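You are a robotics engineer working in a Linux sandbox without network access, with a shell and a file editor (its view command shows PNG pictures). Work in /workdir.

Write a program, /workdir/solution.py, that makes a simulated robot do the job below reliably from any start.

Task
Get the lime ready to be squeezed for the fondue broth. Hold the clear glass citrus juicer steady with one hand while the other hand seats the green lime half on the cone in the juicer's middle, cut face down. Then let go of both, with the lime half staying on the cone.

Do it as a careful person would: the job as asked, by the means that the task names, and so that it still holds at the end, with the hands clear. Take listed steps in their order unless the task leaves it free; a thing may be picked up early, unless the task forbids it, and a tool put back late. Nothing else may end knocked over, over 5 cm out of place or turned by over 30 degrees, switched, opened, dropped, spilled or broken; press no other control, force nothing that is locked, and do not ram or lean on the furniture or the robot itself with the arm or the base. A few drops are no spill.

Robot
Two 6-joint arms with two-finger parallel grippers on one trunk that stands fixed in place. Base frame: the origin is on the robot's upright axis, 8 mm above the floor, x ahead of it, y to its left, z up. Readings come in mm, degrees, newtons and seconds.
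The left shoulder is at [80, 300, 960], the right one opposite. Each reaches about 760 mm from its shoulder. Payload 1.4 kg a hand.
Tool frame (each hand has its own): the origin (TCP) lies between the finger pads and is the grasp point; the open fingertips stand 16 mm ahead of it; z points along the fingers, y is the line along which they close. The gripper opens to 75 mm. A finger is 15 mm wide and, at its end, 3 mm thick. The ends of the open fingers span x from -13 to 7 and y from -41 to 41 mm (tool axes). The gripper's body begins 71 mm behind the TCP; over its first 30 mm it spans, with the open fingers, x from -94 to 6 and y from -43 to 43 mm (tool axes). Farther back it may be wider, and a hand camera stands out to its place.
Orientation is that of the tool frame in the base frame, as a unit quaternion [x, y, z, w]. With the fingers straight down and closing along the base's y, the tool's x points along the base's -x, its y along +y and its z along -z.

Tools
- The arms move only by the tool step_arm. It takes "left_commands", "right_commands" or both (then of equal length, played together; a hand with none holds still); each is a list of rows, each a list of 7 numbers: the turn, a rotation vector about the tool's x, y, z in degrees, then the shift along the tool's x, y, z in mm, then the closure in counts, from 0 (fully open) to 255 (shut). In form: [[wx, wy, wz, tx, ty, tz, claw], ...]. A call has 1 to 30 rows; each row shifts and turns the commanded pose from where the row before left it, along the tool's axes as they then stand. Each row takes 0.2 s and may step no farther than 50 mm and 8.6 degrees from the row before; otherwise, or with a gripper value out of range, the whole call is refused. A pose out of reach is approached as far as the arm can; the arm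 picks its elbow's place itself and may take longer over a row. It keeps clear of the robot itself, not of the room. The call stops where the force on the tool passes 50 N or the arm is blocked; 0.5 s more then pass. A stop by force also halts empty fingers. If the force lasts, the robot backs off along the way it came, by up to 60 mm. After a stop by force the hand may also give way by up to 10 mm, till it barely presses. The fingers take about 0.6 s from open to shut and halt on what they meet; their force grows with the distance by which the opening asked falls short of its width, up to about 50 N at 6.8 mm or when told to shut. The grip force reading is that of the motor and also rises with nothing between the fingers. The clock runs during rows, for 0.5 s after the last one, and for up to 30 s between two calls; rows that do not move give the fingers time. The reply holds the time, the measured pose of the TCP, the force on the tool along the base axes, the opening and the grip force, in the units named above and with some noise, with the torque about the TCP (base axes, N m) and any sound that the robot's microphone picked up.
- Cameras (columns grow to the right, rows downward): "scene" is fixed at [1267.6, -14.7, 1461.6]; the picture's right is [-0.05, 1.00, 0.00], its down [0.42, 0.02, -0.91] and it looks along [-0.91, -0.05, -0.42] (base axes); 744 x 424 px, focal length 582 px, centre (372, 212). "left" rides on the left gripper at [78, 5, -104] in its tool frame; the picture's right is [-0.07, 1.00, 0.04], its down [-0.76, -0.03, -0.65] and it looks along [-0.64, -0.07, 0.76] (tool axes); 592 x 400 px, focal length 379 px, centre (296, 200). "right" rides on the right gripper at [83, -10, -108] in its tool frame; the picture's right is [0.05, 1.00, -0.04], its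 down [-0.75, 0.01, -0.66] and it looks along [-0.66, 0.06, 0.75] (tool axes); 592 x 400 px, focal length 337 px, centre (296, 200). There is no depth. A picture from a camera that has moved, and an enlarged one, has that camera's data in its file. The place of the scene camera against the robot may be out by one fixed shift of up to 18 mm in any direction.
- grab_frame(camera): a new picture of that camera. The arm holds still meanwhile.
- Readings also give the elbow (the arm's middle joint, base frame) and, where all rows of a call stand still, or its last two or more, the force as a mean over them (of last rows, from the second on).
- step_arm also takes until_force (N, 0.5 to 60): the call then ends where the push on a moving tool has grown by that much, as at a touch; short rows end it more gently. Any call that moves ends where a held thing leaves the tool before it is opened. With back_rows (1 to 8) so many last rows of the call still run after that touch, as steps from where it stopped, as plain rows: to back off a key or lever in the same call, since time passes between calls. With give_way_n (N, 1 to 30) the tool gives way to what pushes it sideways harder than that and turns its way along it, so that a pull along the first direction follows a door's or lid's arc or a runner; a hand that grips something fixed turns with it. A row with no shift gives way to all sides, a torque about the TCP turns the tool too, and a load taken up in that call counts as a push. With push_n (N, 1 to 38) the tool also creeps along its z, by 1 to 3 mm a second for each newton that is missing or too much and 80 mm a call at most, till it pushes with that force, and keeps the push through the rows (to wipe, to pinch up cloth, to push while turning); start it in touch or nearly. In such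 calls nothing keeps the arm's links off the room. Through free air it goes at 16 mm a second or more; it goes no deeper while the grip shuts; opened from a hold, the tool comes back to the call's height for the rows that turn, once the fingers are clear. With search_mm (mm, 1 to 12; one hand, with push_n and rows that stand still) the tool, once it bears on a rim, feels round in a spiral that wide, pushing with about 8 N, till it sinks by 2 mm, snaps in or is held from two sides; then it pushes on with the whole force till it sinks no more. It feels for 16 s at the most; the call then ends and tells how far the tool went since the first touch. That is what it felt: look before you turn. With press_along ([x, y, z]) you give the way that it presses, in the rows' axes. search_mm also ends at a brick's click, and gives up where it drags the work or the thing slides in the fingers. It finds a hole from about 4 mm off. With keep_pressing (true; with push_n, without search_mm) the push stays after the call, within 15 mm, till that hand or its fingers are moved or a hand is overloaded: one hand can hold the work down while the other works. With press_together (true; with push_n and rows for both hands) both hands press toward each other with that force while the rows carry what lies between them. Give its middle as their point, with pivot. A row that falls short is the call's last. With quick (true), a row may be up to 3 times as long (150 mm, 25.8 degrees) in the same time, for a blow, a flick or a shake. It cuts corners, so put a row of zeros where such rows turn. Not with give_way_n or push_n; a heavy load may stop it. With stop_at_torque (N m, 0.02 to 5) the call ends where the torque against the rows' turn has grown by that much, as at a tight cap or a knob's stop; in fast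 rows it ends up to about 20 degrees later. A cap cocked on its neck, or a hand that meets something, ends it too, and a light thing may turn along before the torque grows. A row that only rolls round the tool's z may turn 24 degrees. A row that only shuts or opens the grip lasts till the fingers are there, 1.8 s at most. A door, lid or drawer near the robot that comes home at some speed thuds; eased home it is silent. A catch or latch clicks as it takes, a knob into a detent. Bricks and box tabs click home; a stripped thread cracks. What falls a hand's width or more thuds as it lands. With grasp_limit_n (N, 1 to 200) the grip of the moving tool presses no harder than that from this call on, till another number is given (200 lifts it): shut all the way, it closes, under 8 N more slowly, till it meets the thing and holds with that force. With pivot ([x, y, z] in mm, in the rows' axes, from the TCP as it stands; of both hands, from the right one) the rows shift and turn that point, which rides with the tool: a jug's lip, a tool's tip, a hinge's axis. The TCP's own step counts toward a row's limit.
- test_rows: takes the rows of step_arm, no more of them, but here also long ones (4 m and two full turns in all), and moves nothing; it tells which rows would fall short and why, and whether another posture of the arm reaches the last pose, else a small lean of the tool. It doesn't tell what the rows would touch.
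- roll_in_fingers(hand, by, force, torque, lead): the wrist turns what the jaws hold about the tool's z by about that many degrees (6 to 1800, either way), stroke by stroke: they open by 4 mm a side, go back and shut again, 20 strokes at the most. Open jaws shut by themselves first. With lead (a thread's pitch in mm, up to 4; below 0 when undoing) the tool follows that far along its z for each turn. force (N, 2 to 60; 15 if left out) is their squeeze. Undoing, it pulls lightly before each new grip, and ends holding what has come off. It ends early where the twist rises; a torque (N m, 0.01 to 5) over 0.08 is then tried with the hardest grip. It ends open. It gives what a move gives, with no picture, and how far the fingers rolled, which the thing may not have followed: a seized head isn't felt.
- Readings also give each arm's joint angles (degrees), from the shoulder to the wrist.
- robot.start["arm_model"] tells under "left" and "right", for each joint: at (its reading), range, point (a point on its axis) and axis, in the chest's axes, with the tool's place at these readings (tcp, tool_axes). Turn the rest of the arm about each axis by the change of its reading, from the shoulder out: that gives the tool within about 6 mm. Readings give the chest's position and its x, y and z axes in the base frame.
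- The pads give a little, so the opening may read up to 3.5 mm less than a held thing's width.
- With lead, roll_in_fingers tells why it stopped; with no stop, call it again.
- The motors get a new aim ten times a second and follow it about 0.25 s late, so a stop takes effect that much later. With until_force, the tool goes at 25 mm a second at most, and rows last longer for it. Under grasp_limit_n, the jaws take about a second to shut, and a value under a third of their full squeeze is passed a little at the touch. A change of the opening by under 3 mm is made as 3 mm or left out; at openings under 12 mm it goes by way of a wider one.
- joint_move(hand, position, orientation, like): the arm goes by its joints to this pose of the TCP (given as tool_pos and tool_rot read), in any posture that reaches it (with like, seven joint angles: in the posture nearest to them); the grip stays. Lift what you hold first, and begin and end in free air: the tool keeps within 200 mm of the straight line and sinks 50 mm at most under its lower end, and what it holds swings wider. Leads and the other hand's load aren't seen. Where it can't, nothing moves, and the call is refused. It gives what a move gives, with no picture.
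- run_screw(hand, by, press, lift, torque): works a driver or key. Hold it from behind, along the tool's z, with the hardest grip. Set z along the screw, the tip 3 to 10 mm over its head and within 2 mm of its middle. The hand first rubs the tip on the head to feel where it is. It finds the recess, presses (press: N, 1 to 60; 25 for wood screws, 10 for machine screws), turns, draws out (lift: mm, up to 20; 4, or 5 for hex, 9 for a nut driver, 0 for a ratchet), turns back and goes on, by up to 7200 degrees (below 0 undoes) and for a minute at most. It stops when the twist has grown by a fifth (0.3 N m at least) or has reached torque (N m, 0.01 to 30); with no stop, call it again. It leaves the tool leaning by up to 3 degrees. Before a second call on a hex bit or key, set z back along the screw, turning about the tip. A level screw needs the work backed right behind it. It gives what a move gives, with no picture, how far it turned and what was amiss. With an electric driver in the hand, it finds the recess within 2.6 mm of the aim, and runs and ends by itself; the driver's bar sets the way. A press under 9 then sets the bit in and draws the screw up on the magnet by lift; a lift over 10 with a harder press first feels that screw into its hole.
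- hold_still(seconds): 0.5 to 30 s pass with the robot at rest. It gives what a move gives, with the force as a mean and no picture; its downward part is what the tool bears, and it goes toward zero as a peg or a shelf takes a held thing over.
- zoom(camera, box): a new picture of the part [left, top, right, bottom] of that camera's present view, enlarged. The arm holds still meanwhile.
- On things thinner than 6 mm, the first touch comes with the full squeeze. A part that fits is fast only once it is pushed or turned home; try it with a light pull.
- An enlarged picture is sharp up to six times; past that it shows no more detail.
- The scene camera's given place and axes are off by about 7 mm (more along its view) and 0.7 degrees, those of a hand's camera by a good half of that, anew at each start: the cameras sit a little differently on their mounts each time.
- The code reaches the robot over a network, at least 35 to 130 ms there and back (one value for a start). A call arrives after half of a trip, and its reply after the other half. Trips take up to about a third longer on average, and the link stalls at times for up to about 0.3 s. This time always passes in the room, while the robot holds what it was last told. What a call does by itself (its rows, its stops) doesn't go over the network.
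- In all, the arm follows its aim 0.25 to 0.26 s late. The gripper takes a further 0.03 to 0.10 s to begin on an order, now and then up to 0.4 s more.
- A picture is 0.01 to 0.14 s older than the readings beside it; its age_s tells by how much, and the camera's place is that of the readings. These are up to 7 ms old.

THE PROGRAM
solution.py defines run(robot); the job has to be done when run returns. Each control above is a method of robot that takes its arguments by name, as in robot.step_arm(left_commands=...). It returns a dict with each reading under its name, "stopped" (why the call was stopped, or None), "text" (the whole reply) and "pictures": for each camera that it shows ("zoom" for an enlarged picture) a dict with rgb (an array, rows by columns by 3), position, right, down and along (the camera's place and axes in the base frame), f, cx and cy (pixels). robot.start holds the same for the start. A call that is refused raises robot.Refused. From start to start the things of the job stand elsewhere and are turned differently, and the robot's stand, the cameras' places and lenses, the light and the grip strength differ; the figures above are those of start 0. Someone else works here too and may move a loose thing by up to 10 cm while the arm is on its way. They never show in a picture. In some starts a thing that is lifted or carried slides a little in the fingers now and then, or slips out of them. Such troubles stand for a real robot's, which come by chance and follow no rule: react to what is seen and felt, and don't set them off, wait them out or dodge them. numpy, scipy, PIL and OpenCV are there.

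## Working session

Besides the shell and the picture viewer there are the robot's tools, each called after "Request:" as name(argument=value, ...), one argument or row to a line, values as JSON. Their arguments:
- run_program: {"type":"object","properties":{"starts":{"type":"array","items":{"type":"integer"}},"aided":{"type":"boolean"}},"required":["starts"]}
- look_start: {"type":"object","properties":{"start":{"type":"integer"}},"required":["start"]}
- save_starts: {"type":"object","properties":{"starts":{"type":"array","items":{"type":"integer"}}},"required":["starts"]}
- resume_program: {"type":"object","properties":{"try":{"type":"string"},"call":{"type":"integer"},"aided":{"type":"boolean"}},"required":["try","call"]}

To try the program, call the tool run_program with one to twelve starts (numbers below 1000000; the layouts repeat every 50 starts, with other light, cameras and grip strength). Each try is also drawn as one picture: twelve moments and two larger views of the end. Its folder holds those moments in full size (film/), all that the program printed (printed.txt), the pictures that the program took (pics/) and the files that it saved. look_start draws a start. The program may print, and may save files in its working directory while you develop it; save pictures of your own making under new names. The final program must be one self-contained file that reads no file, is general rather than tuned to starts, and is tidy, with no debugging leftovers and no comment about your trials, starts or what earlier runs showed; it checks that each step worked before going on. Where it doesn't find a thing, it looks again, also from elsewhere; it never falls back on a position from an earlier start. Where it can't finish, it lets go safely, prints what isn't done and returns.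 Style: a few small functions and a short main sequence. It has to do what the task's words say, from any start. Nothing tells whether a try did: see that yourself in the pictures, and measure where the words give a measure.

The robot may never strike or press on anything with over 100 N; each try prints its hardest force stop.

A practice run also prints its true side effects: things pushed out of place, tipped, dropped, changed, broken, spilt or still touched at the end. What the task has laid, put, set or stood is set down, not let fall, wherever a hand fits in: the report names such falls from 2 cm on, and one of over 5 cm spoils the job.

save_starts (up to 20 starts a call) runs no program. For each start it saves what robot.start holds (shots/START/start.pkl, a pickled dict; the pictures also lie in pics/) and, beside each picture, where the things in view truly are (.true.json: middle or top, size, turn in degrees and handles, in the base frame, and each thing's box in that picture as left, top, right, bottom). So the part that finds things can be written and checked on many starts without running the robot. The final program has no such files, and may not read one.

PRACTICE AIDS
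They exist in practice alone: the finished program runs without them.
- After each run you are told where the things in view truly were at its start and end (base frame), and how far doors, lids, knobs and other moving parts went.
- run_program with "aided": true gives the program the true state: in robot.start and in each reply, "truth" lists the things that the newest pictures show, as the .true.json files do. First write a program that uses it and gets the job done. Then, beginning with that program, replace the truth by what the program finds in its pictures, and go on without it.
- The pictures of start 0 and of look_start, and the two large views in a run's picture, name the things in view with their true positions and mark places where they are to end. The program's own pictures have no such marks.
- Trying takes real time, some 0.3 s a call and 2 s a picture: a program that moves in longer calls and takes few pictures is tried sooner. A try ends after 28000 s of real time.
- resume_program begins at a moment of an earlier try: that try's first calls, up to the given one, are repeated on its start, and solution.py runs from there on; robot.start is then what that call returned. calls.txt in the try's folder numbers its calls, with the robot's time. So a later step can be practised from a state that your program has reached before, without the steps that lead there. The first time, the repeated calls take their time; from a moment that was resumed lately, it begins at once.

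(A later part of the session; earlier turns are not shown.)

View /workdir/dev/m0.png

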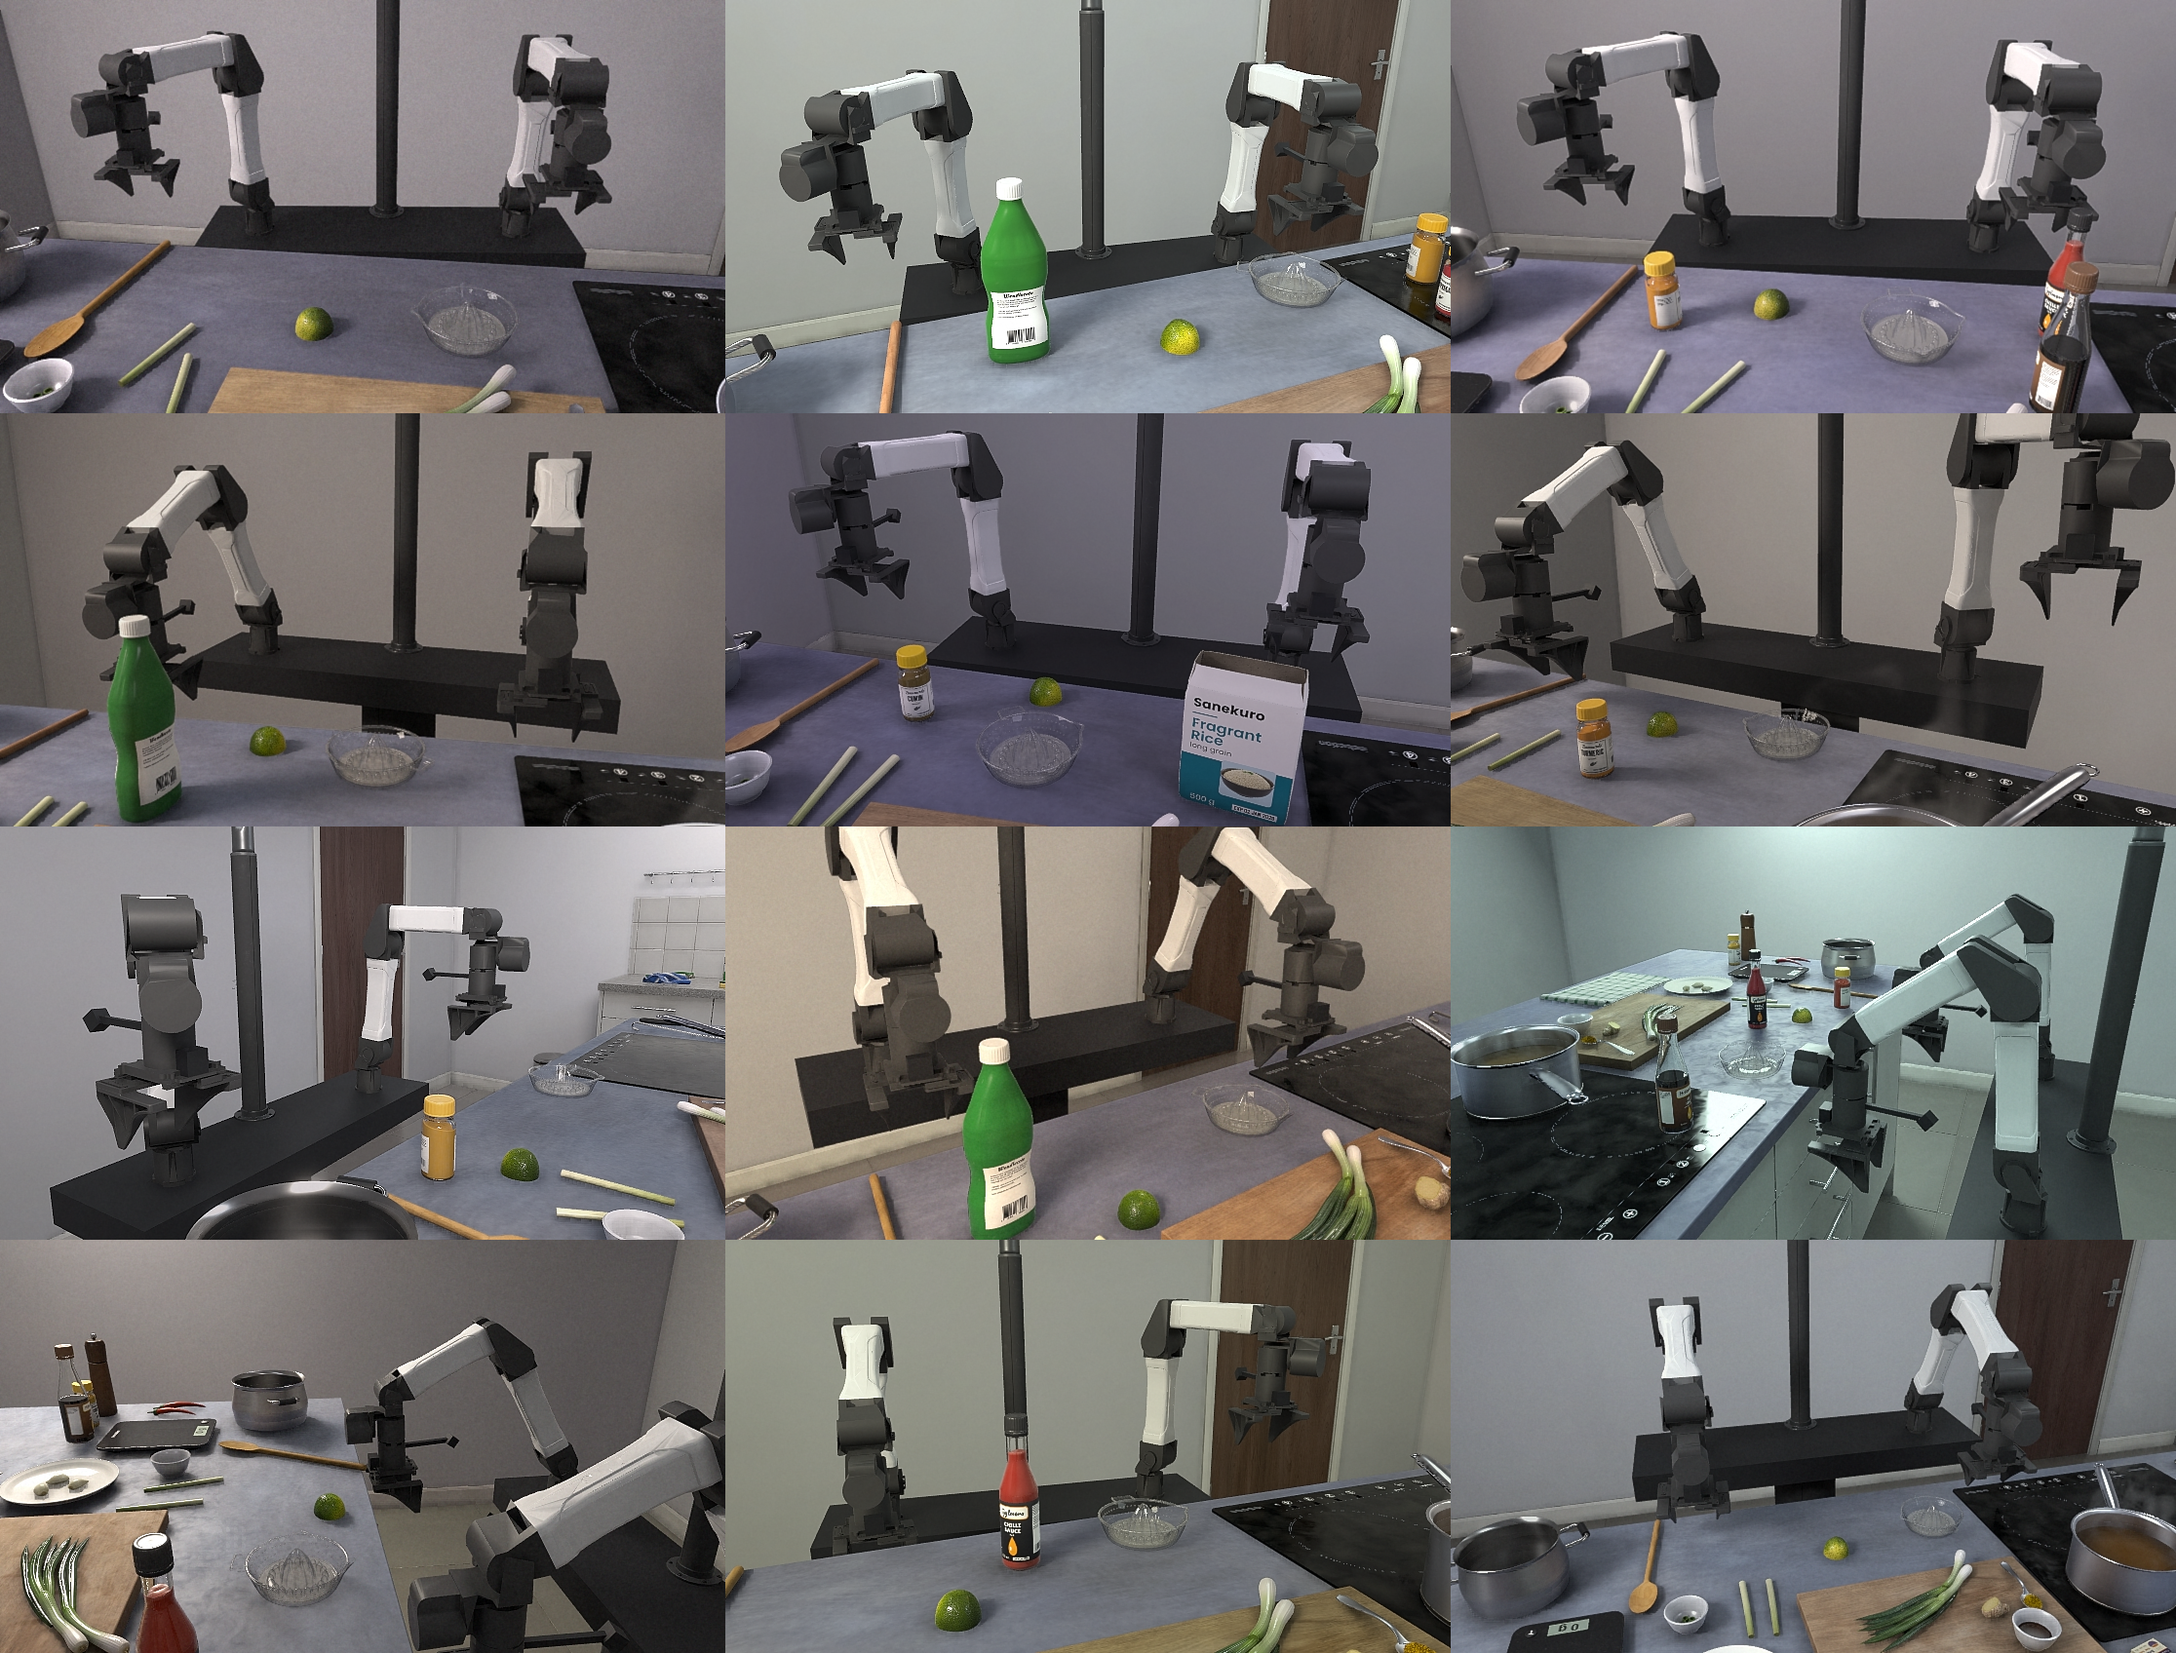

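View /workdir/dev/m1.png

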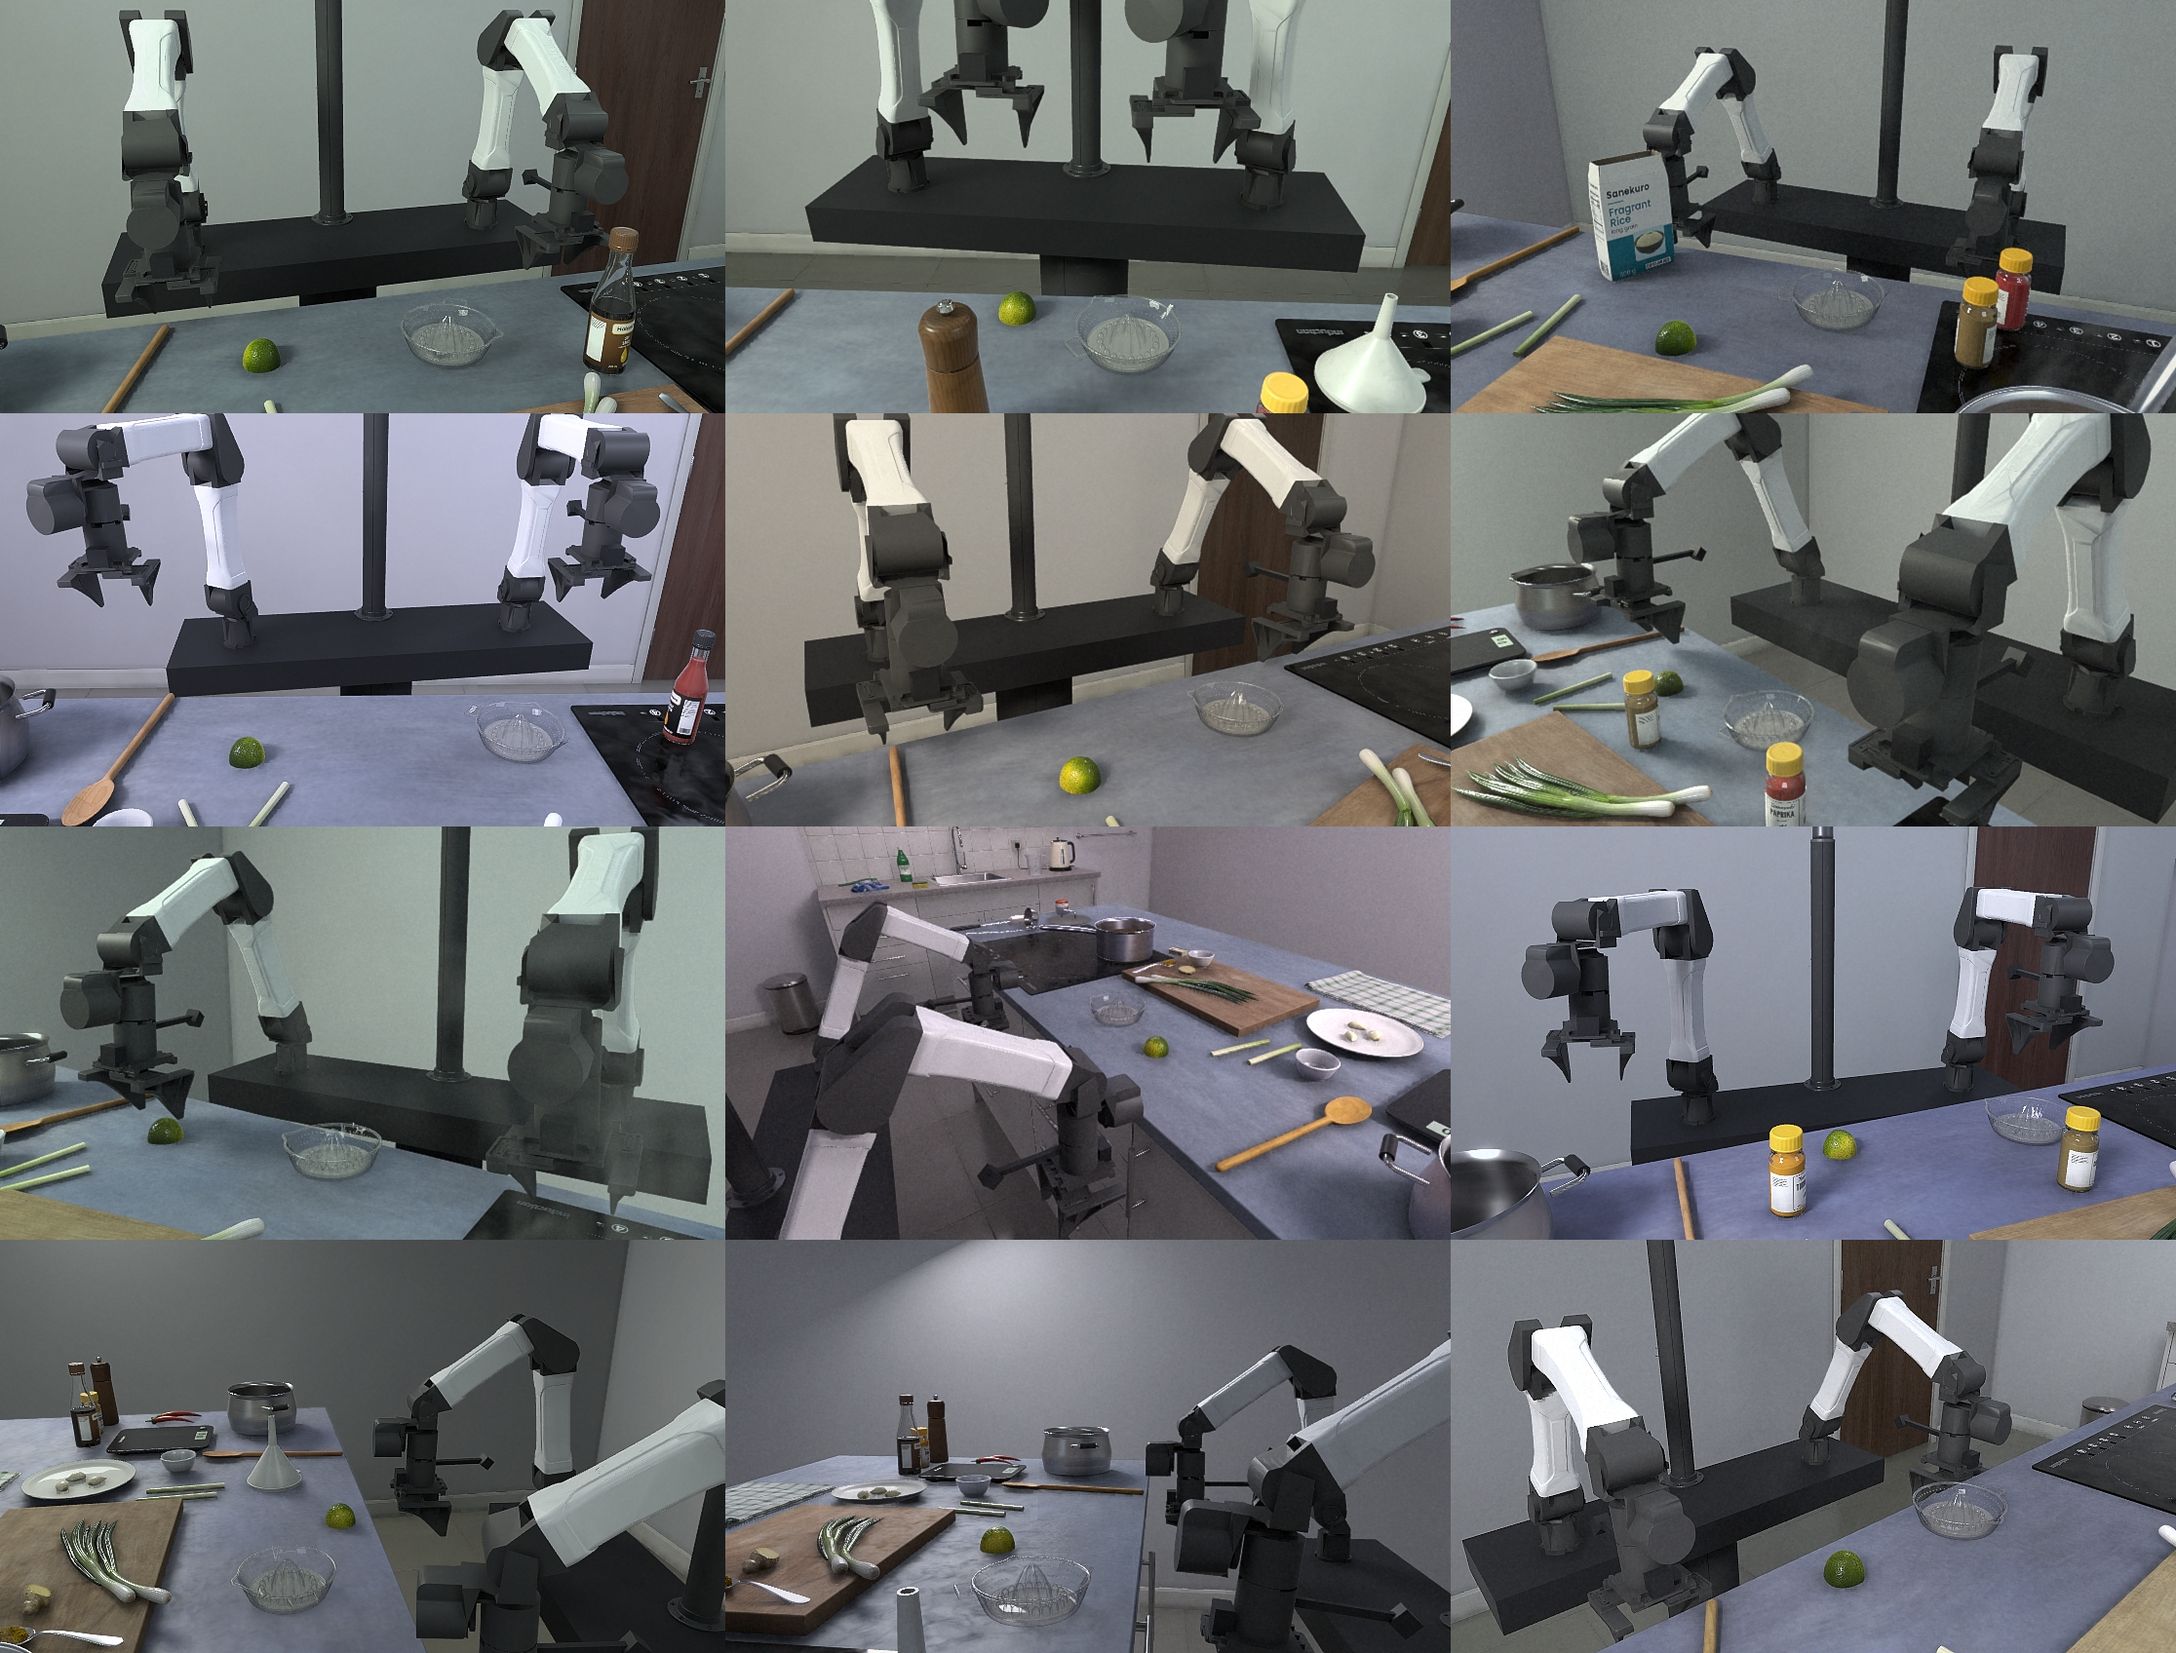

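View /workdir/dev/m2.png

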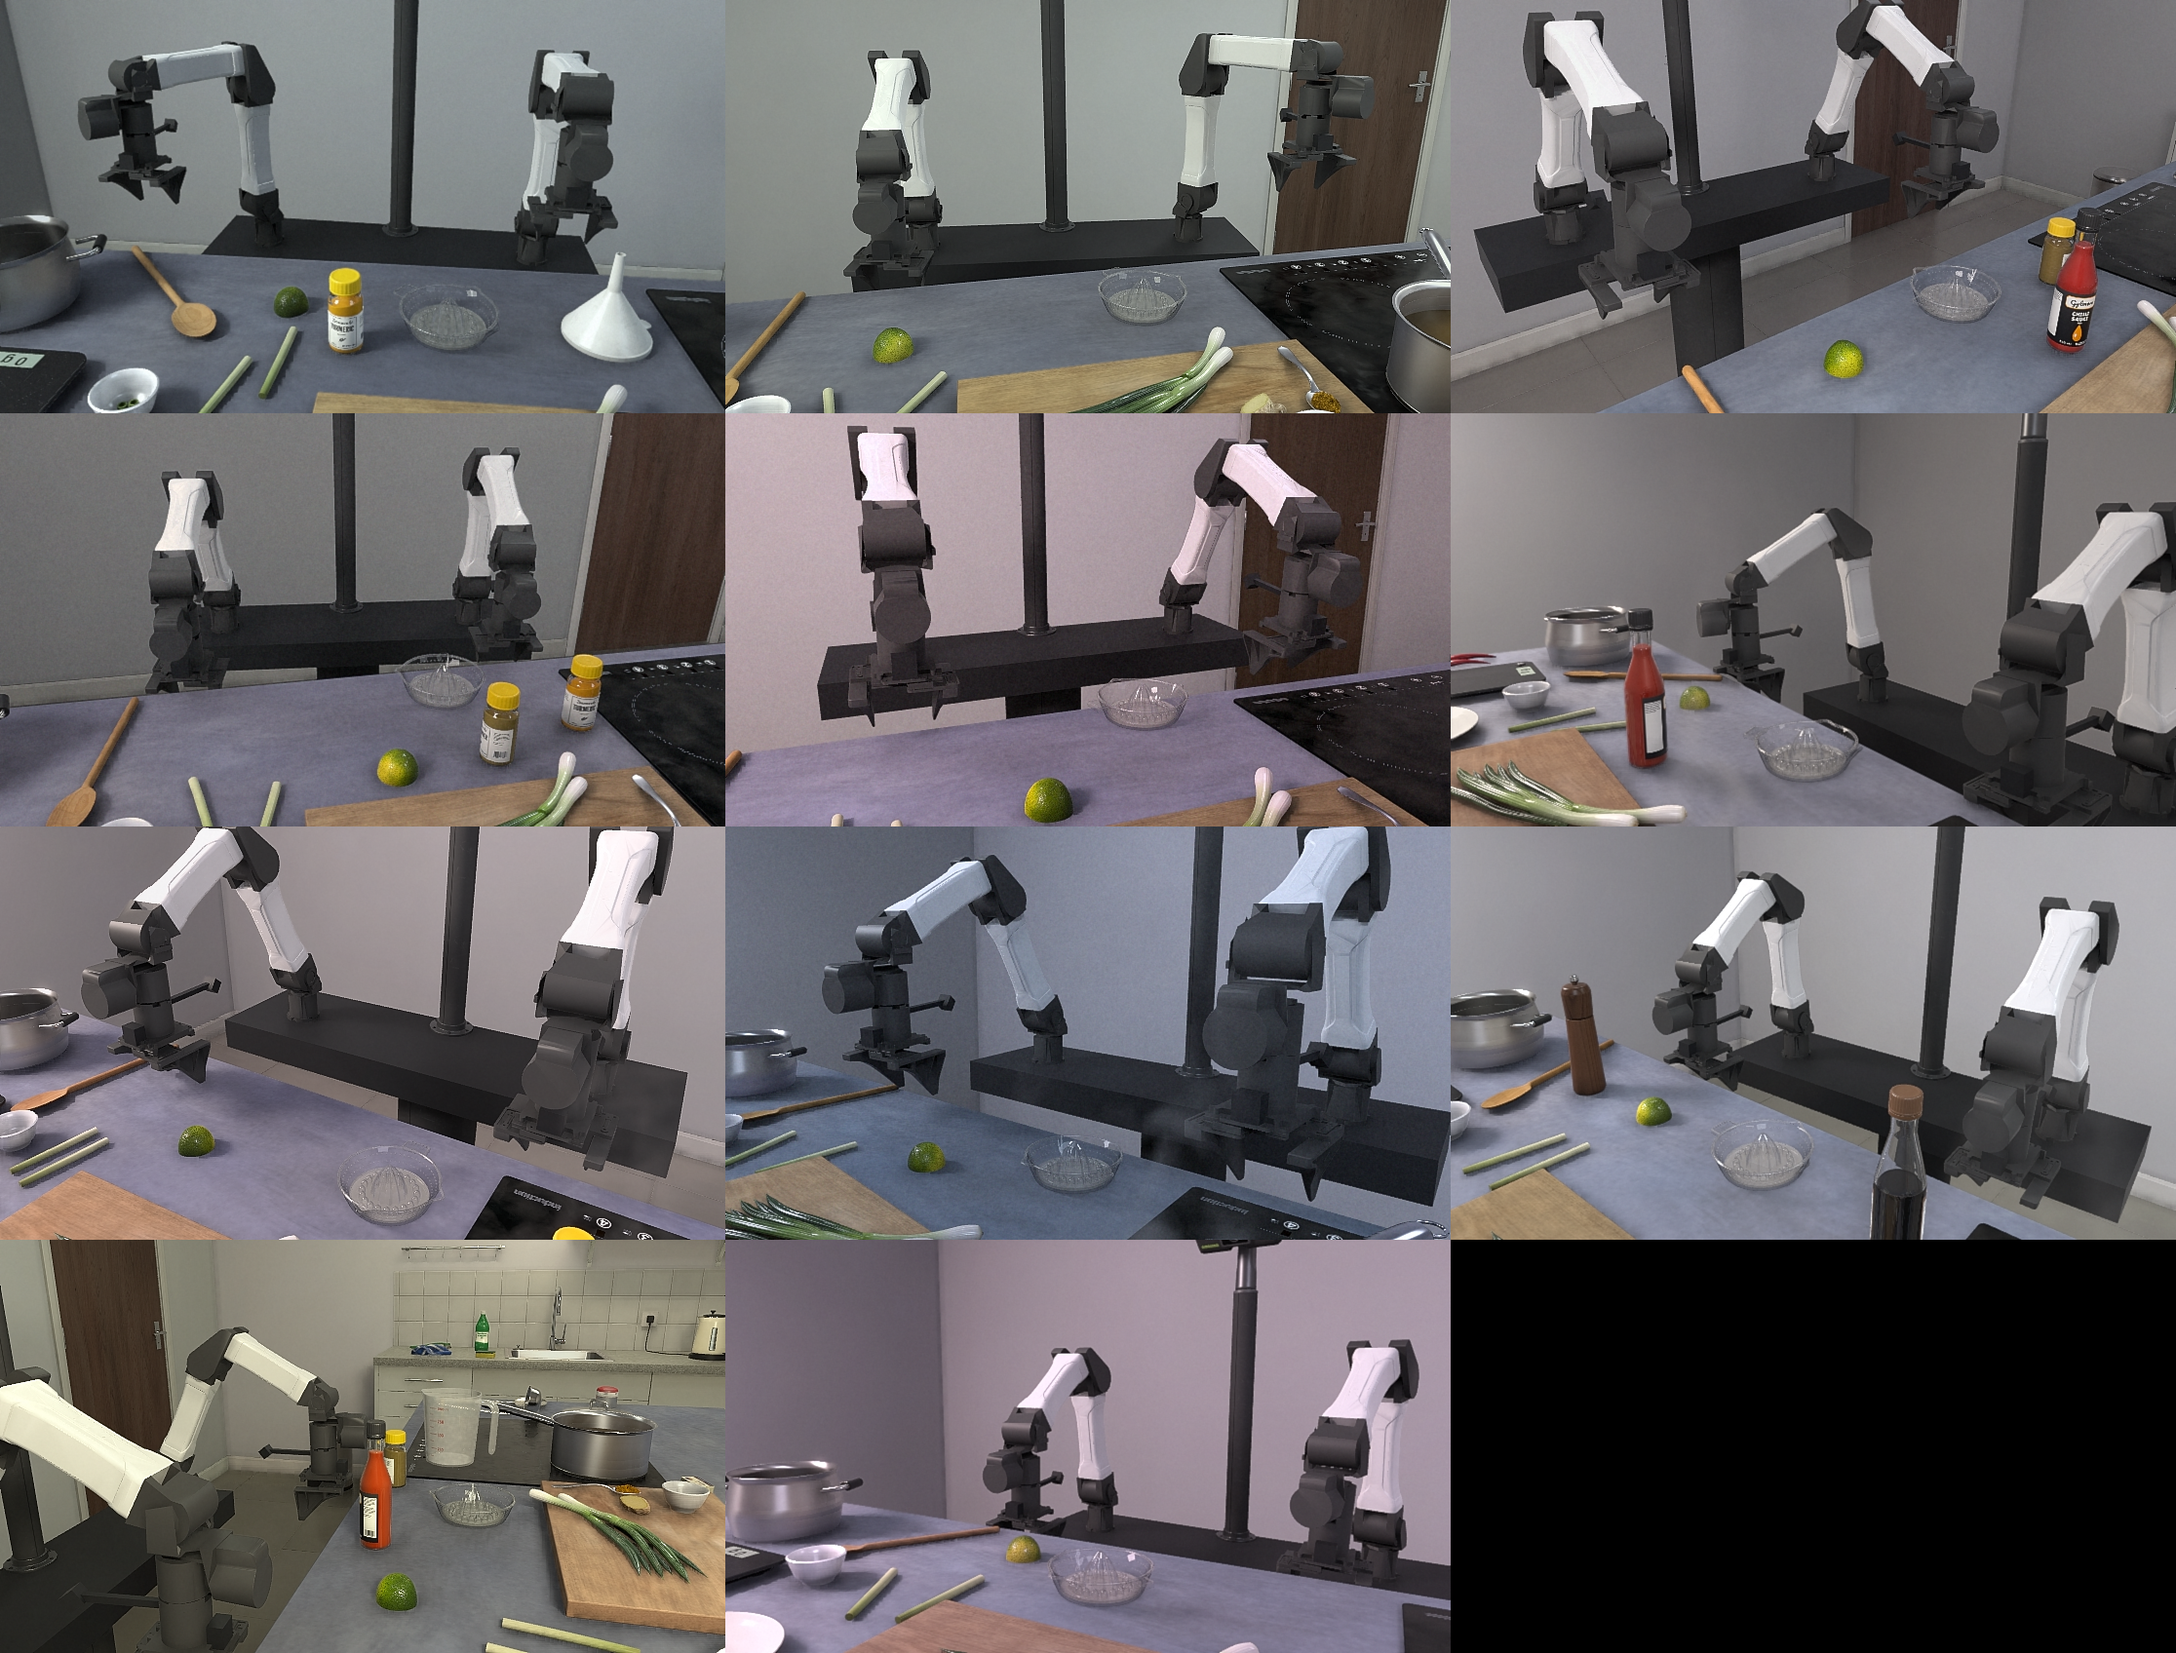

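```bash
cd /workdir; cat > solution.py <<'E'
import numpy as np, pickle
def run(robot):
    s=robot.start
    print(s['truth'])
    T={t['name']:t for t in s['truth']} if isinstance(s['truth'],list) else None
    c=s['pictures']['scene']
    def proj(p):
        d=np.array(p)-c['position'];z=d@c['along']
        return c['cx']+c['f']*(d@c['right'])/z,c['cy']+c['f']*(d@c['down'])/z,c['f']/z
    for p,r in ((T['glass citrus juicer']['centre'],95),(T['lime half']['centre'],60),(np.array(s['left_tool_pos'])+[0,0,110],290),(np.array(s['right_tool_pos'])+[0,0,110],290)):
        u,v,k=proj(p)
        try:
            z=robot.zoom(camera='scene',box=[u-r*k,v-r*k*.57,u+r*k,v+r*k*.57])
            print(z['text']); print({a:(b if a!='rgb' else b.shape) for a,b in z['pictures']['zoom'].items()}, list(z))
        except robot.Refused as e: print('refused',e)
    r=robot.step_arm(left_commands=[[0,0,0,0,0,-30,0]]*3)
    print(r['text']);print(list(r),list(r['pictures']))
    r=robot.test_rows(left_commands=[[0,0,0,0,0,-300,0]])
    print(r)
    r=robot.hold_still(seconds=0.5)
    print(r)
E
```

```text
(no output)
```

Request:
run_program(
  starts=[0,22,21],
  aided=true,
)

```text
start 0: the program ran to its end; ended at 2 s after 7 calls; force stops 0; side effects: none; picture: runs/003_start0/film.png
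truly, at the start (base frame, mm): glass citrus juicer middle [596.0, 111.0, 986.0], turned -94.0 degrees; lime half middle [581.0, -107.0, 976.0], turned -112.0 degrees; juicer cone top [586.0, 112.0, 989.0], turned 45.0 degrees; four zone key middle [487.0, 439.0, 964.0], slid to -0.0 (shut 0.0, open 2.0); three zone key middle [492.0, 488.0, 964.0], slid to -0.0 (shut 0.0, open 2.0); wooden spoon middle [495.0, -445.0, 967.0], turned -11.0 degrees; fondue pot middle [493.0, -688.0, 1015.0], turned -75.0 degrees; lemongrass stalk middle [645.0, -311.0, 964.0], turned -24.0 degrees
truly, at the end (base frame, mm): glass citrus juicer middle [596.0, 111.0, 986.0], turned -94.0 degrees; lime half middle [581.0, -107.0, 976.0], turned -112.0 degrees; juicer cone top [586.0, 112.0, 989.0], turned 45.0 degrees; four zone key middle [487.0, 439.0, 964.0], slid to -0.0 (shut 0.0, open 2.0); three zone key middle [492.0, 488.0, 964.0], slid to -0.0 (shut 0.0, open 2.0); wooden spoon middle [495.0, -445.0, 967.0], turned -11.0 degrees; fondue pot middle [493.0, -688.0, 1015.0], turned -75.0 degrees; lemongrass stalk middle [645.0, -311.0, 964.0], turned -24.0 degrees
truly, parts that move: four zone key slides from 0 (shut) to 2 (open) mm: -0 at the start, -0 to -0 on the way, -0 at the end; three zone key slides from 0 (shut) to 2 (open) mm: -0 at the start, -0 to -0 on the way, -0 at the end
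2.3, 1034.3]\nright_tool_rot: [0.004, 1.0, -0.004, -0.002]\nright_ft_force: [0.0, -0.2, 0.8]\nright_mean force: [-0.07, -0.03, -0.17]\nright_ft_torque: [0.01, 0.0, 0.01]\nright_grip_width: 75.0\nright_grip_force: 0.0\nright_joint angles: [-36.2, 1.4, 0.0, 90.8, 87.7, 90.5, -35.7]\nright_elbow: [80.9, -316.0, 1224.0]\nchest position: [-0.0, -0.1, 960.1]\nchest axes: [[1.0, 0.0, 0.0], [0.0, 1.0, 0.0], [0.0, 0.0, 1.0]]', 't': 2.0, 'left_tool_pos': [306.5, 302.9, 1033.4], 'left_tool_rot': [-0.001, 1.0, 0.004, 0.003], 'left_ft_force': [-1.7, 0.8, -1.1], 'left_mean force': [-1.11, 0.03, -1.15], 'left_ft_torque': [0.03, -0.03, -0.02], 'left_grip_width': 75.0, 'left_grip_force': 0.0, 'left_joint angles': [-0.4, 4.8, 0.0, 87.4, 87.5, 90.4, -0.2], 'left_elbow': [102.2, 299.9, 1222.9], 'right_tool_pos': [236.3, -462.3, 1034.3], 'right_tool_rot': [0.004, 1.0, -0.004, -0.002], 'right_ft_force': [0.0, -0.2, 0.8], 'right_mean force': [-0.07, -0.03, -0.17], 'right_ft_torque': [0.01, 0.0, 0.01], 'right_grip_width': 75.0, 'right_grip_force': 0.0, 'right_joint angles': [-36.2, 1.4, 0.0, 90.8, 87.7, 90.5, -35.7], 'right_elbow': [80.9, -316.0, 1224.0], 'chest position': [-0.0, -0.1, 960.1], 'chest axes': [[1.0, 0.0, 0.0], [0.0, 1.0, 0.0], [0.0, 0.0, 1.0]], 'truth': [{'name': 'glass citrus juicer', 'centre': [596.0, 111.0, 986.0], 'size': [139.0, 157.0, 54.0], 'yaw': -94.0, 'tilt': 0, 'foot_top_z': [959.0, 1013.0]}, {'name': 'lime half', 'centre': [581.0, -107.0, 976.0], 'size': [54.0, 51.0, 34.0], 'yaw': -112.0, 'tilt': 0, 'foot_top_z': [959.0, 993.0]}, {'name': 'juicer cone', 'top': [586.0, 112.0, 989.0], 'size': [43.0, 43.0], 'yaw': 45.0}, {'name': 'four zone key', 'centre': [487.0, 439.0, 964.0], 'handles': [[487.0, 439.0, 966.0]], 'moves': 'slides', 'axis': [0.0, 0.0, -1.0], 'now': -0.0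, 'shut_open': [0.0, 2.0]}, {'name': 'three zone key', 'centre': [492.0, 488.0, 964.0], 'handles': [[492.0, 488.0, 966.0]], 'moves': 'slides', 'axis': [0.0, 0.0, -1.0], 'now': -0.0, 'shut_open': [0.0, 2.0]}, {'name': 'wooden spoon', 'centre': [495.0, -445.0, 967.0], 'size': [345.0, 56.0, 17.0], 'yaw': -11.0, 'tilt': 0, 'foot_top_z': [959.0, 976.0], 'handles': [[427.0, -431.0, 966.0]]}, {'name': 'fondue pot', 'centre': [493.0, -688.0, 1015.0], 'size': [278.0, 187.0, 112.0], 'yaw': -75.0, 'tilt': 0, 'foot_top_z': [959.0, 1071.0]}, {'name': 'lemongrass stalk', 'centre': [645.0, -311.0, 964.0], 'size': [134.0, 12.0, 11.0], 'yaw': -24.0, 'tilt': 1, 'foot_top_z': [959.0, 970.0]}], 'pictures': {}}

start 22: the program ran to its end; ended at 3 s after 7 calls; force stops 0; side effects: none; picture: runs/003_start22/film.png
truly, at the start (base frame, mm): glass citrus juicer middle [595.0, 226.0, 995.0], turned -61.0 degrees; lime half middle [679.0, 10.0, 985.0], turned 48.0 degrees; juicer cone top [586.0, 222.0, 998.0], turned 78.0 degrees; wooden spoon middle [608.0, -395.0, 976.0], turned -9.0 degrees; funnel middle [627.0, 508.0, 1038.0], turned 34.0 degrees; store cupboard door middle [469.0, -470.0, 548.0], turned to 0.0 degrees (shut 0.0, open 108.0)
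truly, at the end (base frame, mm): glass citrus juicer middle [595.0, 226.0, 995.0], turned -61.0 degrees; lime half middle [679.0, 10.0, 985.0], turned 48.0 degrees; juicer cone top [586.0, 222.0, 998.0], turned 78.0 degrees; wooden spoon middle [608.0, -395.0, 976.0], turned -9.0 degrees; funnel middle [627.0, 508.0, 1038.0], turned 34.0 degrees; store cupboard door middle [469.0, -470.0, 548.0], turned to 0.0 degrees (shut 0.0, open 108.0)
truly, parts that move: store cupboard door turns from 0 (shut) to 108 (open) degrees: 0 at the start, 0 to 0 on the way, 0 at the end
01, 1.0, 0.004, -0.005]\nleft_ft_force: [-0.7, 0.9, -2.4]\nleft_mean force: [-0.87, 0.62, -2.17]\nleft_ft_torque: [0.0, -0.05, -0.03]\nleft_grip_width: 75.1\nleft_grip_force: 0.2\nleft_joint angles: [-0.3, 4.5, 0.0, 99.7, 76.5, 90.4, -0.4]\nleft_elbow: [101.1, 300.0, 1223.0]\nright_tool_pos: [305.7, -300.1, 884.4]\nright_tool_rot: [-0.001, 1.0, 0.003, 0.001]\nright_ft_force: [-0.5, 0.0, 0.5]\nright_mean force: [0.05, -0.16, 0.01]\nright_ft_torque: [0.04, -0.02, -0.01]\nright_grip_width: 75.1\nright_grip_force: 0.0\nright_joint angles: [-0.3, 7.9, 0.0, 118.4, 53.6, 89.6, -0.3]\nright_elbow: [115.9, -300.1, 1221.0]\nchest position: [0.0, -0.0, 960.0]\nchest axes: [[1.0, 0.0, 0.0], [0.0, 1.0, 0.0], [0.0, 0.0, 1.0]]', 't': 2.9, 'left_tool_pos': [306.0, 302.8, 982.0], 'left_tool_rot': [0.001, 1.0, 0.004, -0.005], 'left_ft_force': [-0.7, 0.9, -2.4], 'left_mean force': [-0.87, 0.62, -2.17], 'left_ft_torque': [0.0, -0.05, -0.03], 'left_grip_width': 75.1, 'left_grip_force': 0.2, 'left_joint angles': [-0.3, 4.5, 0.0, 99.7, 76.5, 90.4, -0.4], 'left_elbow': [101.1, 300.0, 1223.0], 'right_tool_pos': [305.7, -300.1, 884.4], 'right_tool_rot': [-0.001, 1.0, 0.003, 0.001], 'right_ft_force': [-0.5, 0.0, 0.5], 'right_mean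 force': [0.05, -0.16, 0.01], 'right_ft_torque': [0.04, -0.02, -0.01], 'right_grip_width': 75.1, 'right_grip_force': 0.0, 'right_joint angles': [-0.3, 7.9, 0.0, 118.4, 53.6, 89.6, -0.3], 'right_elbow': [115.9, -300.1, 1221.0], 'chest position': [0.0, -0.0, 960.0], 'chest axes': [[1.0, 0.0, 0.0], [0.0, 1.0, 0.0], [0.0, 0.0, 1.0]], 'truth': [{'name': 'glass citrus juicer', 'centre': [595.0, 226.0, 995.0], 'size': [139.0, 157.0, 54.0], 'yaw': -61.0, 'tilt': 0, 'foot_top_z': [968.0, 1022.0]}, {'name': 'lime half', 'centre': [679.0, 10.0, 985.0], 'size': [54.0, 52.0, 34.0], 'yaw': 48.0, 'tilt': 0, 'foot_top_z': [968.0, 1002.0]}, {'name': 'juicer cone', 'top': [586.0, 222.0, 998.0], 'size': [43.0, 43.0], 'yaw': 78.0}, {'name': 'wooden spoon', 'centre': [608.0, -395.0, 976.0], 'size': [332.0, 54.0, 17.0], 'yaw': -9.0, 'tilt': 0, 'foot_top_z': [968.0, 985.0], 'handles': [[543.0, -384.0, 975.0]]}, {'name': 'funnel', 'centre': [627.0, 508.0, 1038.0], 'size': [155.0, 132.0, 129.0], 'yaw': 34.0, 'tilt': 1, 'foot_top_z': [973.0, 1104.0]}, {'name': 'store cupboard door', 'centre': [469.0, -470.0, 548.0], 'handles': [[431.0, -210.0, 802.0]], 'moves': 'turns', 'axis': [0.0, 0.0, 1.0], 'pivot': [445.0, -778.0, 548.0], 'now': 0.0, 'shut_open': [0.0, 108.0]}], 'pictures': {}}

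start 21: the program ran to its end; ended at 3 s after 7 calls; force stops 0; side effects: none; picture: runs/003_start21/film.png
truly, at the start (base frame, mm): glass citrus juicer middle [583.0, 41.0, 973.0], turned 20.0 degrees; lime half middle [507.0, -179.0, 963.0], turned 32.0 degrees; juicer cone top [586.0, 32.0, 976.0], turned 159.0 degrees; funnel middle [629.0, -378.0, 1017.0], turned -129.0 degrees; wooden spoon middle [651.0, -520.0, 955.0], turned 0.0 degrees
truly, at the end (base frame, mm): glass citrus juicer middle [583.0, 41.0, 973.0], turned 20.0 degrees; lime half middle [507.0, -179.0, 963.0], turned 32.0 degrees; juicer cone top [586.0, 32.0, 976.0], turned 159.0 degrees; funnel middle [629.0, -378.0, 1017.0], turned -129.0 degrees; wooden spoon middle [651.0, -520.0, 955.0], turned 0.0 degrees
.0, 16.0], 'yaw': 0.0, 'tilt': 0, 'foot_top_z': [947.0, 963.0], 'handles': [[587.0, -520.0, 953.0]]}], 'pictures': {}}
{'stopped': None, 'text': 't: 2.5\nleft_tool_pos: [298.3, 245.0, 970.5]\nleft_tool_rot: [-0.001, 1.0, -0.002, -0.004]\nleft_ft_force: [-1.1, -0.8, -2.3]\nleft_mean force: [-0.12, -0.13, -1.86]\nleft_ft_torque: [0.0, -0.03, 0.02]\nleft_grip_width: 75.0\nleft_grip_force: 0.1\nleft_joint angles: [10.8, 3.7, 0.0, 103.0, 73.7, 89.7, 11.0]\nleft_elbow: [96.9, 293.1, 1222.9]\nright_tool_pos: [305.5, -300.9, 884.4]\nright_tool_rot: [-0.004, 1.0, -0.004, 0.001]\nright_ft_force: [-0.1, 0.3, -0.3]\nright_mean force: [-0.43, 0.11, -0.02]\nright_ft_torque: [-0.03, 0.04, -0.03]\nright_grip_width: 75.0\nright_grip_force: 0.1\nright_joint angles: [0.2, 7.9, 0.0, 118.4, 53.6, 90.4, -0.3]\nright_elbow: [116.1, -300.0, 1221.1]\nchest position: [0.1, 0.0, 959.9]\nchest axes: [[1.0, 0.0, 0.0], [0.0, 1.0, 0.0], [0.0, 0.0, 1.0]]', 't': 2.5, 'left_tool_pos':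 [298.3, 245.0, 970.5], 'left_tool_rot': [-0.001, 1.0, -0.002, -0.004], 'left_ft_force': [-1.1, -0.8, -2.3], 'left_mean force': [-0.12, -0.13, -1.86], 'left_ft_torque': [0.0, -0.03, 0.02], 'left_grip_width': 75.0, 'left_grip_force': 0.1, 'left_joint angles': [10.8, 3.7, 0.0, 103.0, 73.7, 89.7, 11.0], 'left_elbow': [96.9, 293.1, 1222.9], 'right_tool_pos': [305.5, -300.9, 884.4], 'right_tool_rot': [-0.004, 1.0, -0.004, 0.001], 'right_ft_force': [-0.1, 0.3, -0.3], 'right_mean force': [-0.43, 0.11, -0.02], 'right_ft_torque': [-0.03, 0.04, -0.03], 'right_grip_width': 75.0, 'right_grip_force': 0.1, 'right_joint angles': [0.2, 7.9, 0.0, 118.4, 53.6, 90.4, -0.3], 'right_elbow': [116.1, -300.0, 1221.1], 'chest position': [0.1, 0.0, 959.9], 'chest axes': [[1.0, 0.0, 0.0], [0.0, 1.0, 0.0], [0.0, 0.0, 1.0]], 'truth': [{'name': 'glass citrus juicer', 'centre': [583.0, 41.0, 973.0], 'size': [134.0, 152.0, 53.0], 'yaw': 20.0, 'tilt': 0, 'foot_top_z': [947.0, 999.0]}, {'name': 'lime half', 'centre': [507.0, -179.0, 963.0], 'size': [52.0, 50.0, 33.0], 'yaw': 32.0, 'tilt': 0, 'foot_top_z': [947.0, 980.0]}, {'name': 'juicer cone', 'top': [586.0, 32.0, 976.0], 'size': [42.0, 42.0], 'yaw': 159.0}, {'name': 'funnel', 'centre': [629.0, -378.0, 1017.0], 'size': [130.0, 111.0, 140.0], 'yaw': -129.0, 'tilt': 0, 'foot_top_z': [947.0, 1087.0]}, {'name': 'wooden spoon', 'centre': [651.0, -520.0, 955.0], 'size': [320.0, 52.0, 16.0], 'yaw': 0.0, 'tilt': 0, 'foot_top_z': [947.0, 963.0], 'handles': [[587.0, -520.0, 953.0]]}], 'pictures': {}}
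```

```bash
cd /workdir; ls -R runs/003_start0; cut -c1-700 runs/003_start0/printed.txt | tail -n +2| head -70; cat runs/003_start0/calls.txt
```

```text
runs/003_start0:
calls.txt
film
film.png
pics
printed.txt
solution.py

runs/003_start0/film:
00_0s.png
01_0s.png
02_0s.png
03_0s.png
04_0s.png
05_0s.png
06_2s.png
07_2s.png
08_2s.png
09_2s.png
10_2s.png
11_2s.png

runs/003_start0/pics:
000_left.json
000_left.png
000_right.json
000_right.png
000_scene.json
000_scene.png
001_zoom.json
001_zoom.png
002_zoom.json
002_zoom.png
003_zoom.json
003_zoom.png
5.39 times; it has an f, cx and cy of its own
{'position': array([1267.6,  -14.7, 1461.6]), 'right': array([-0.05  ,  0.9987,  0.    ]), 'down': array([ 0.4166,  0.0209, -0.9089]), 'along': array([-0.9077, -0.0455, -0.4171]), 'f': 3142.1, 'cx': -251.3, 'cy': -395.4, 'age_s': 0.104, 'rgb': (424, 744, 3)} ['stopped', 'text', '5.39 times; it has an f, cx and cy of its own', 'truth', 'pictures']
8.83 times; it has an f, cx and cy of its own
{'position': array([1267.6,  -14.7, 1461.6]), 'right': array([-0.05  ,  0.9987,  0.    ]), 'down': array([ 0.4166,  0.0209, -0.9089]), 'along': array([-0.9077, -0.0455, -0.4171]), 'f': 5145.1, 'cx': 730.6, 'cy': -739.3, 'age_s': 0.121, 'rgb': (424, 744, 3)} ['stopped', 'text', '8.83 times; it has an f, cx and cy of its own', 'truth', 'pictures']
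refused 757.1436837332031 is not a number from 0 to 744
2.40 times; it has an f, cx and cy of its own
{'position': array([1267.6,  -14.7, 1461.6]), 'right': array([-0.05  ,  0.9987,  0.    ]), 'down': array([ 0.4166,  0.0209, -0.9089]), 'along': array([-0.9077, -0.0455, -0.4171]), 'f': 1396.1, 'cx': 879.1, 'cy': 405.1, 'age_s': 0.111, 'rgb': (424, 744, 3)} ['stopped', 'text', '2.40 times; it has an f, cx and cy of its own', 'truth', 'pictures']
t: 0.9
left_tool_pos: [306.5, 302.9, 1033.4]
left_tool_rot: [-0.001, 1.0, 0.004, 0.003]
left_ft_force: [-0.9, 0.5, -1.5]
left_ft_torque: [-0.03, -0.04, 0.0]
left_grip_width: 75.0
left_grip_force: 0.2
left_joint angles: [-0.4, 4.8, 0.0, 87.4, 87.5, 90.4, -0.2]
left_elbow: [102.2, 299.9, 1222.9]
left hand out of reach, approached as far as the arm can: row 1 (row 1: joint 4 at its end (1 is at the shoulder); short by 28.0 mm and 0.0 degrees)
right_tool_pos: [236.3, -462.3, 1034.3]
right_tool_rot: [0.004, 1.0, -0.004, -0.002]
right_ft_force: [-0.4, -0.8, 0.1]
right_ft_torque: [-0.01, 0.01, 0.0]
right_grip_width: 75.0
right_grip_force: 0.0
right_joint angles: [-36.2, 1.4, 0.0, 90.8, 87.7, 90.5, -35.7]
right_elbow: [80.9, -316.0, 1224.0]
left joints allow a turn about the tool's z of: [120.0, -120.0]
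chest position: [-0.0, -0.1, 960.1]
chest axes: [[1.0, 0.0, 0.0], [0.0, 1.0, 0.0], [0.0, 0.0, 1.0]]
['stopped', 'text', 't', 'left_tool_pos', 'left_tool_rot', 'left_ft_force', 'left_ft_torque', 'left_grip_width', 'left_grip_force', 'left_joint angles', 'left_elbow', 'left hand out of reach, approached as far as the arm can', 'right_tool_pos', 'right_tool_rot', 'right_ft_force', 'right_ft_torque', 'right_grip_width', 'right_grip_force', 'right_joint angles', 'right_elbow', "left joints allow a turn about the tool's z of", 'chest position', 'chest axes', 'truth', 'pictures'] []
{'stopped': None, 'text': 'left hand would fall short: row 1 (row 1: joint 4 at its end (1 is at the shoulder); short by 300.0 mm and 0.0 degrees; no clear posture reaches the last pose from here)', 'left hand would fall short': 'row 1 (row 1: joint 4 at its end (1 is at the shoulder); short by 300.0 mm and 0.0 degrees; no clear posture reaches the last pose from here)', 'truth': [{'name': 'glass citrus juicer', 'centre': [596.0, 111.0, 986.0], 'size': [139.0, 157.0, 54.0], 'yaw': -94.0, 'tilt': 0, 'foot_top_z': [959.0, 1013.0]}, {'name': 'lime half', 'centre': [581.0, -107.0, 976.0], 'size': [54.0, 51.0, 34.0], 'yaw': -112.0, 'tilt': 0, 'foot_top_z': [959.0, 993.0]}, {'name': 'juicer cone',
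{'stopped': None, 'text': 't: 2.0\nleft_tool_pos: [306.5, 302.9, 1033.4]\nleft_tool_rot: [-0.001, 1.0, 0.004, 0.003]\nleft_ft_force: [-1.7, 0.8, -1.1]\nleft_mean force: [-1.11, 0.03, -1.15]\nleft_ft_torque: [0.03, -0.03, -0.02]\nleft_grip_width: 75.0\nleft_grip_force: 0.0\nleft_joint angles: [-0.4, 4.8, 0.0, 87.4, 87.5, 90.4, -0.2]\nleft_elbow: [102.2, 299.9, 1222.9]\nright_tool_pos: [236.3, -462.3, 1034.3]\nright_tool_rot: [0.004, 1.0, -0.004, -0.002]\nright_ft_force: [0.0, -0.2, 0.8]\nright_mean force: [-0.07, -0.03, -0.17]\nright_ft_torque: [0.01, 0.0, 0.01]\nright_grip_width: 75.0\nright_grip_force: 0.0\nright_joint angles: [-36.2, 1.4, 0.0, 90.8, 87.7, 90.5, -35.7]\nright_elbow: [80.9, 
1 0.1 s zoom
2 0.1 s zoom
3 0.2 s zoom
4 0.9 s step_arm
5 1.0 s test_rows
6 2.0 s hold_still
```

```bash
cd /workdir; cat > dev/mont.py <<'E'
import sys,numpy as np
from PIL import Image,ImageDraw
def mont(files,out,cols=2,w=744,label=True):
    ims=[]
    for f in files:
        im=(Image.open(f) if isinstance(f,str) else Image.fromarray(f)).convert('RGB'); im=im.resize((w,int(im.height*w/im.width)),Image.LANCZOS)
        if label and isinstance(f,str): ImageDraw.Draw(im).text((3,3),'/'.join(f.split('/')[-3:]),fill=(255,255,0))
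        ims.append(im)
    h=max(i.height for i in ims); rows=-(-len(ims)//cols)
    M=Image.new('RGB',(w*cols,h*rows))
    for k,i in enumerate(ims): M.paste(i,(k%cols*w,k//cols*h))
    M.save(out)
if __name__=='__main__':
    mont(sys.argv[4:],sys.argv[1],int(sys.argv[2]),int(sys.argv[3]))
E
python3 dev/mont.py dev/v.png 2 744 runs/003_start{0,22,21}/pics/00[12]_zoom.png
```

```text
(no output)
```

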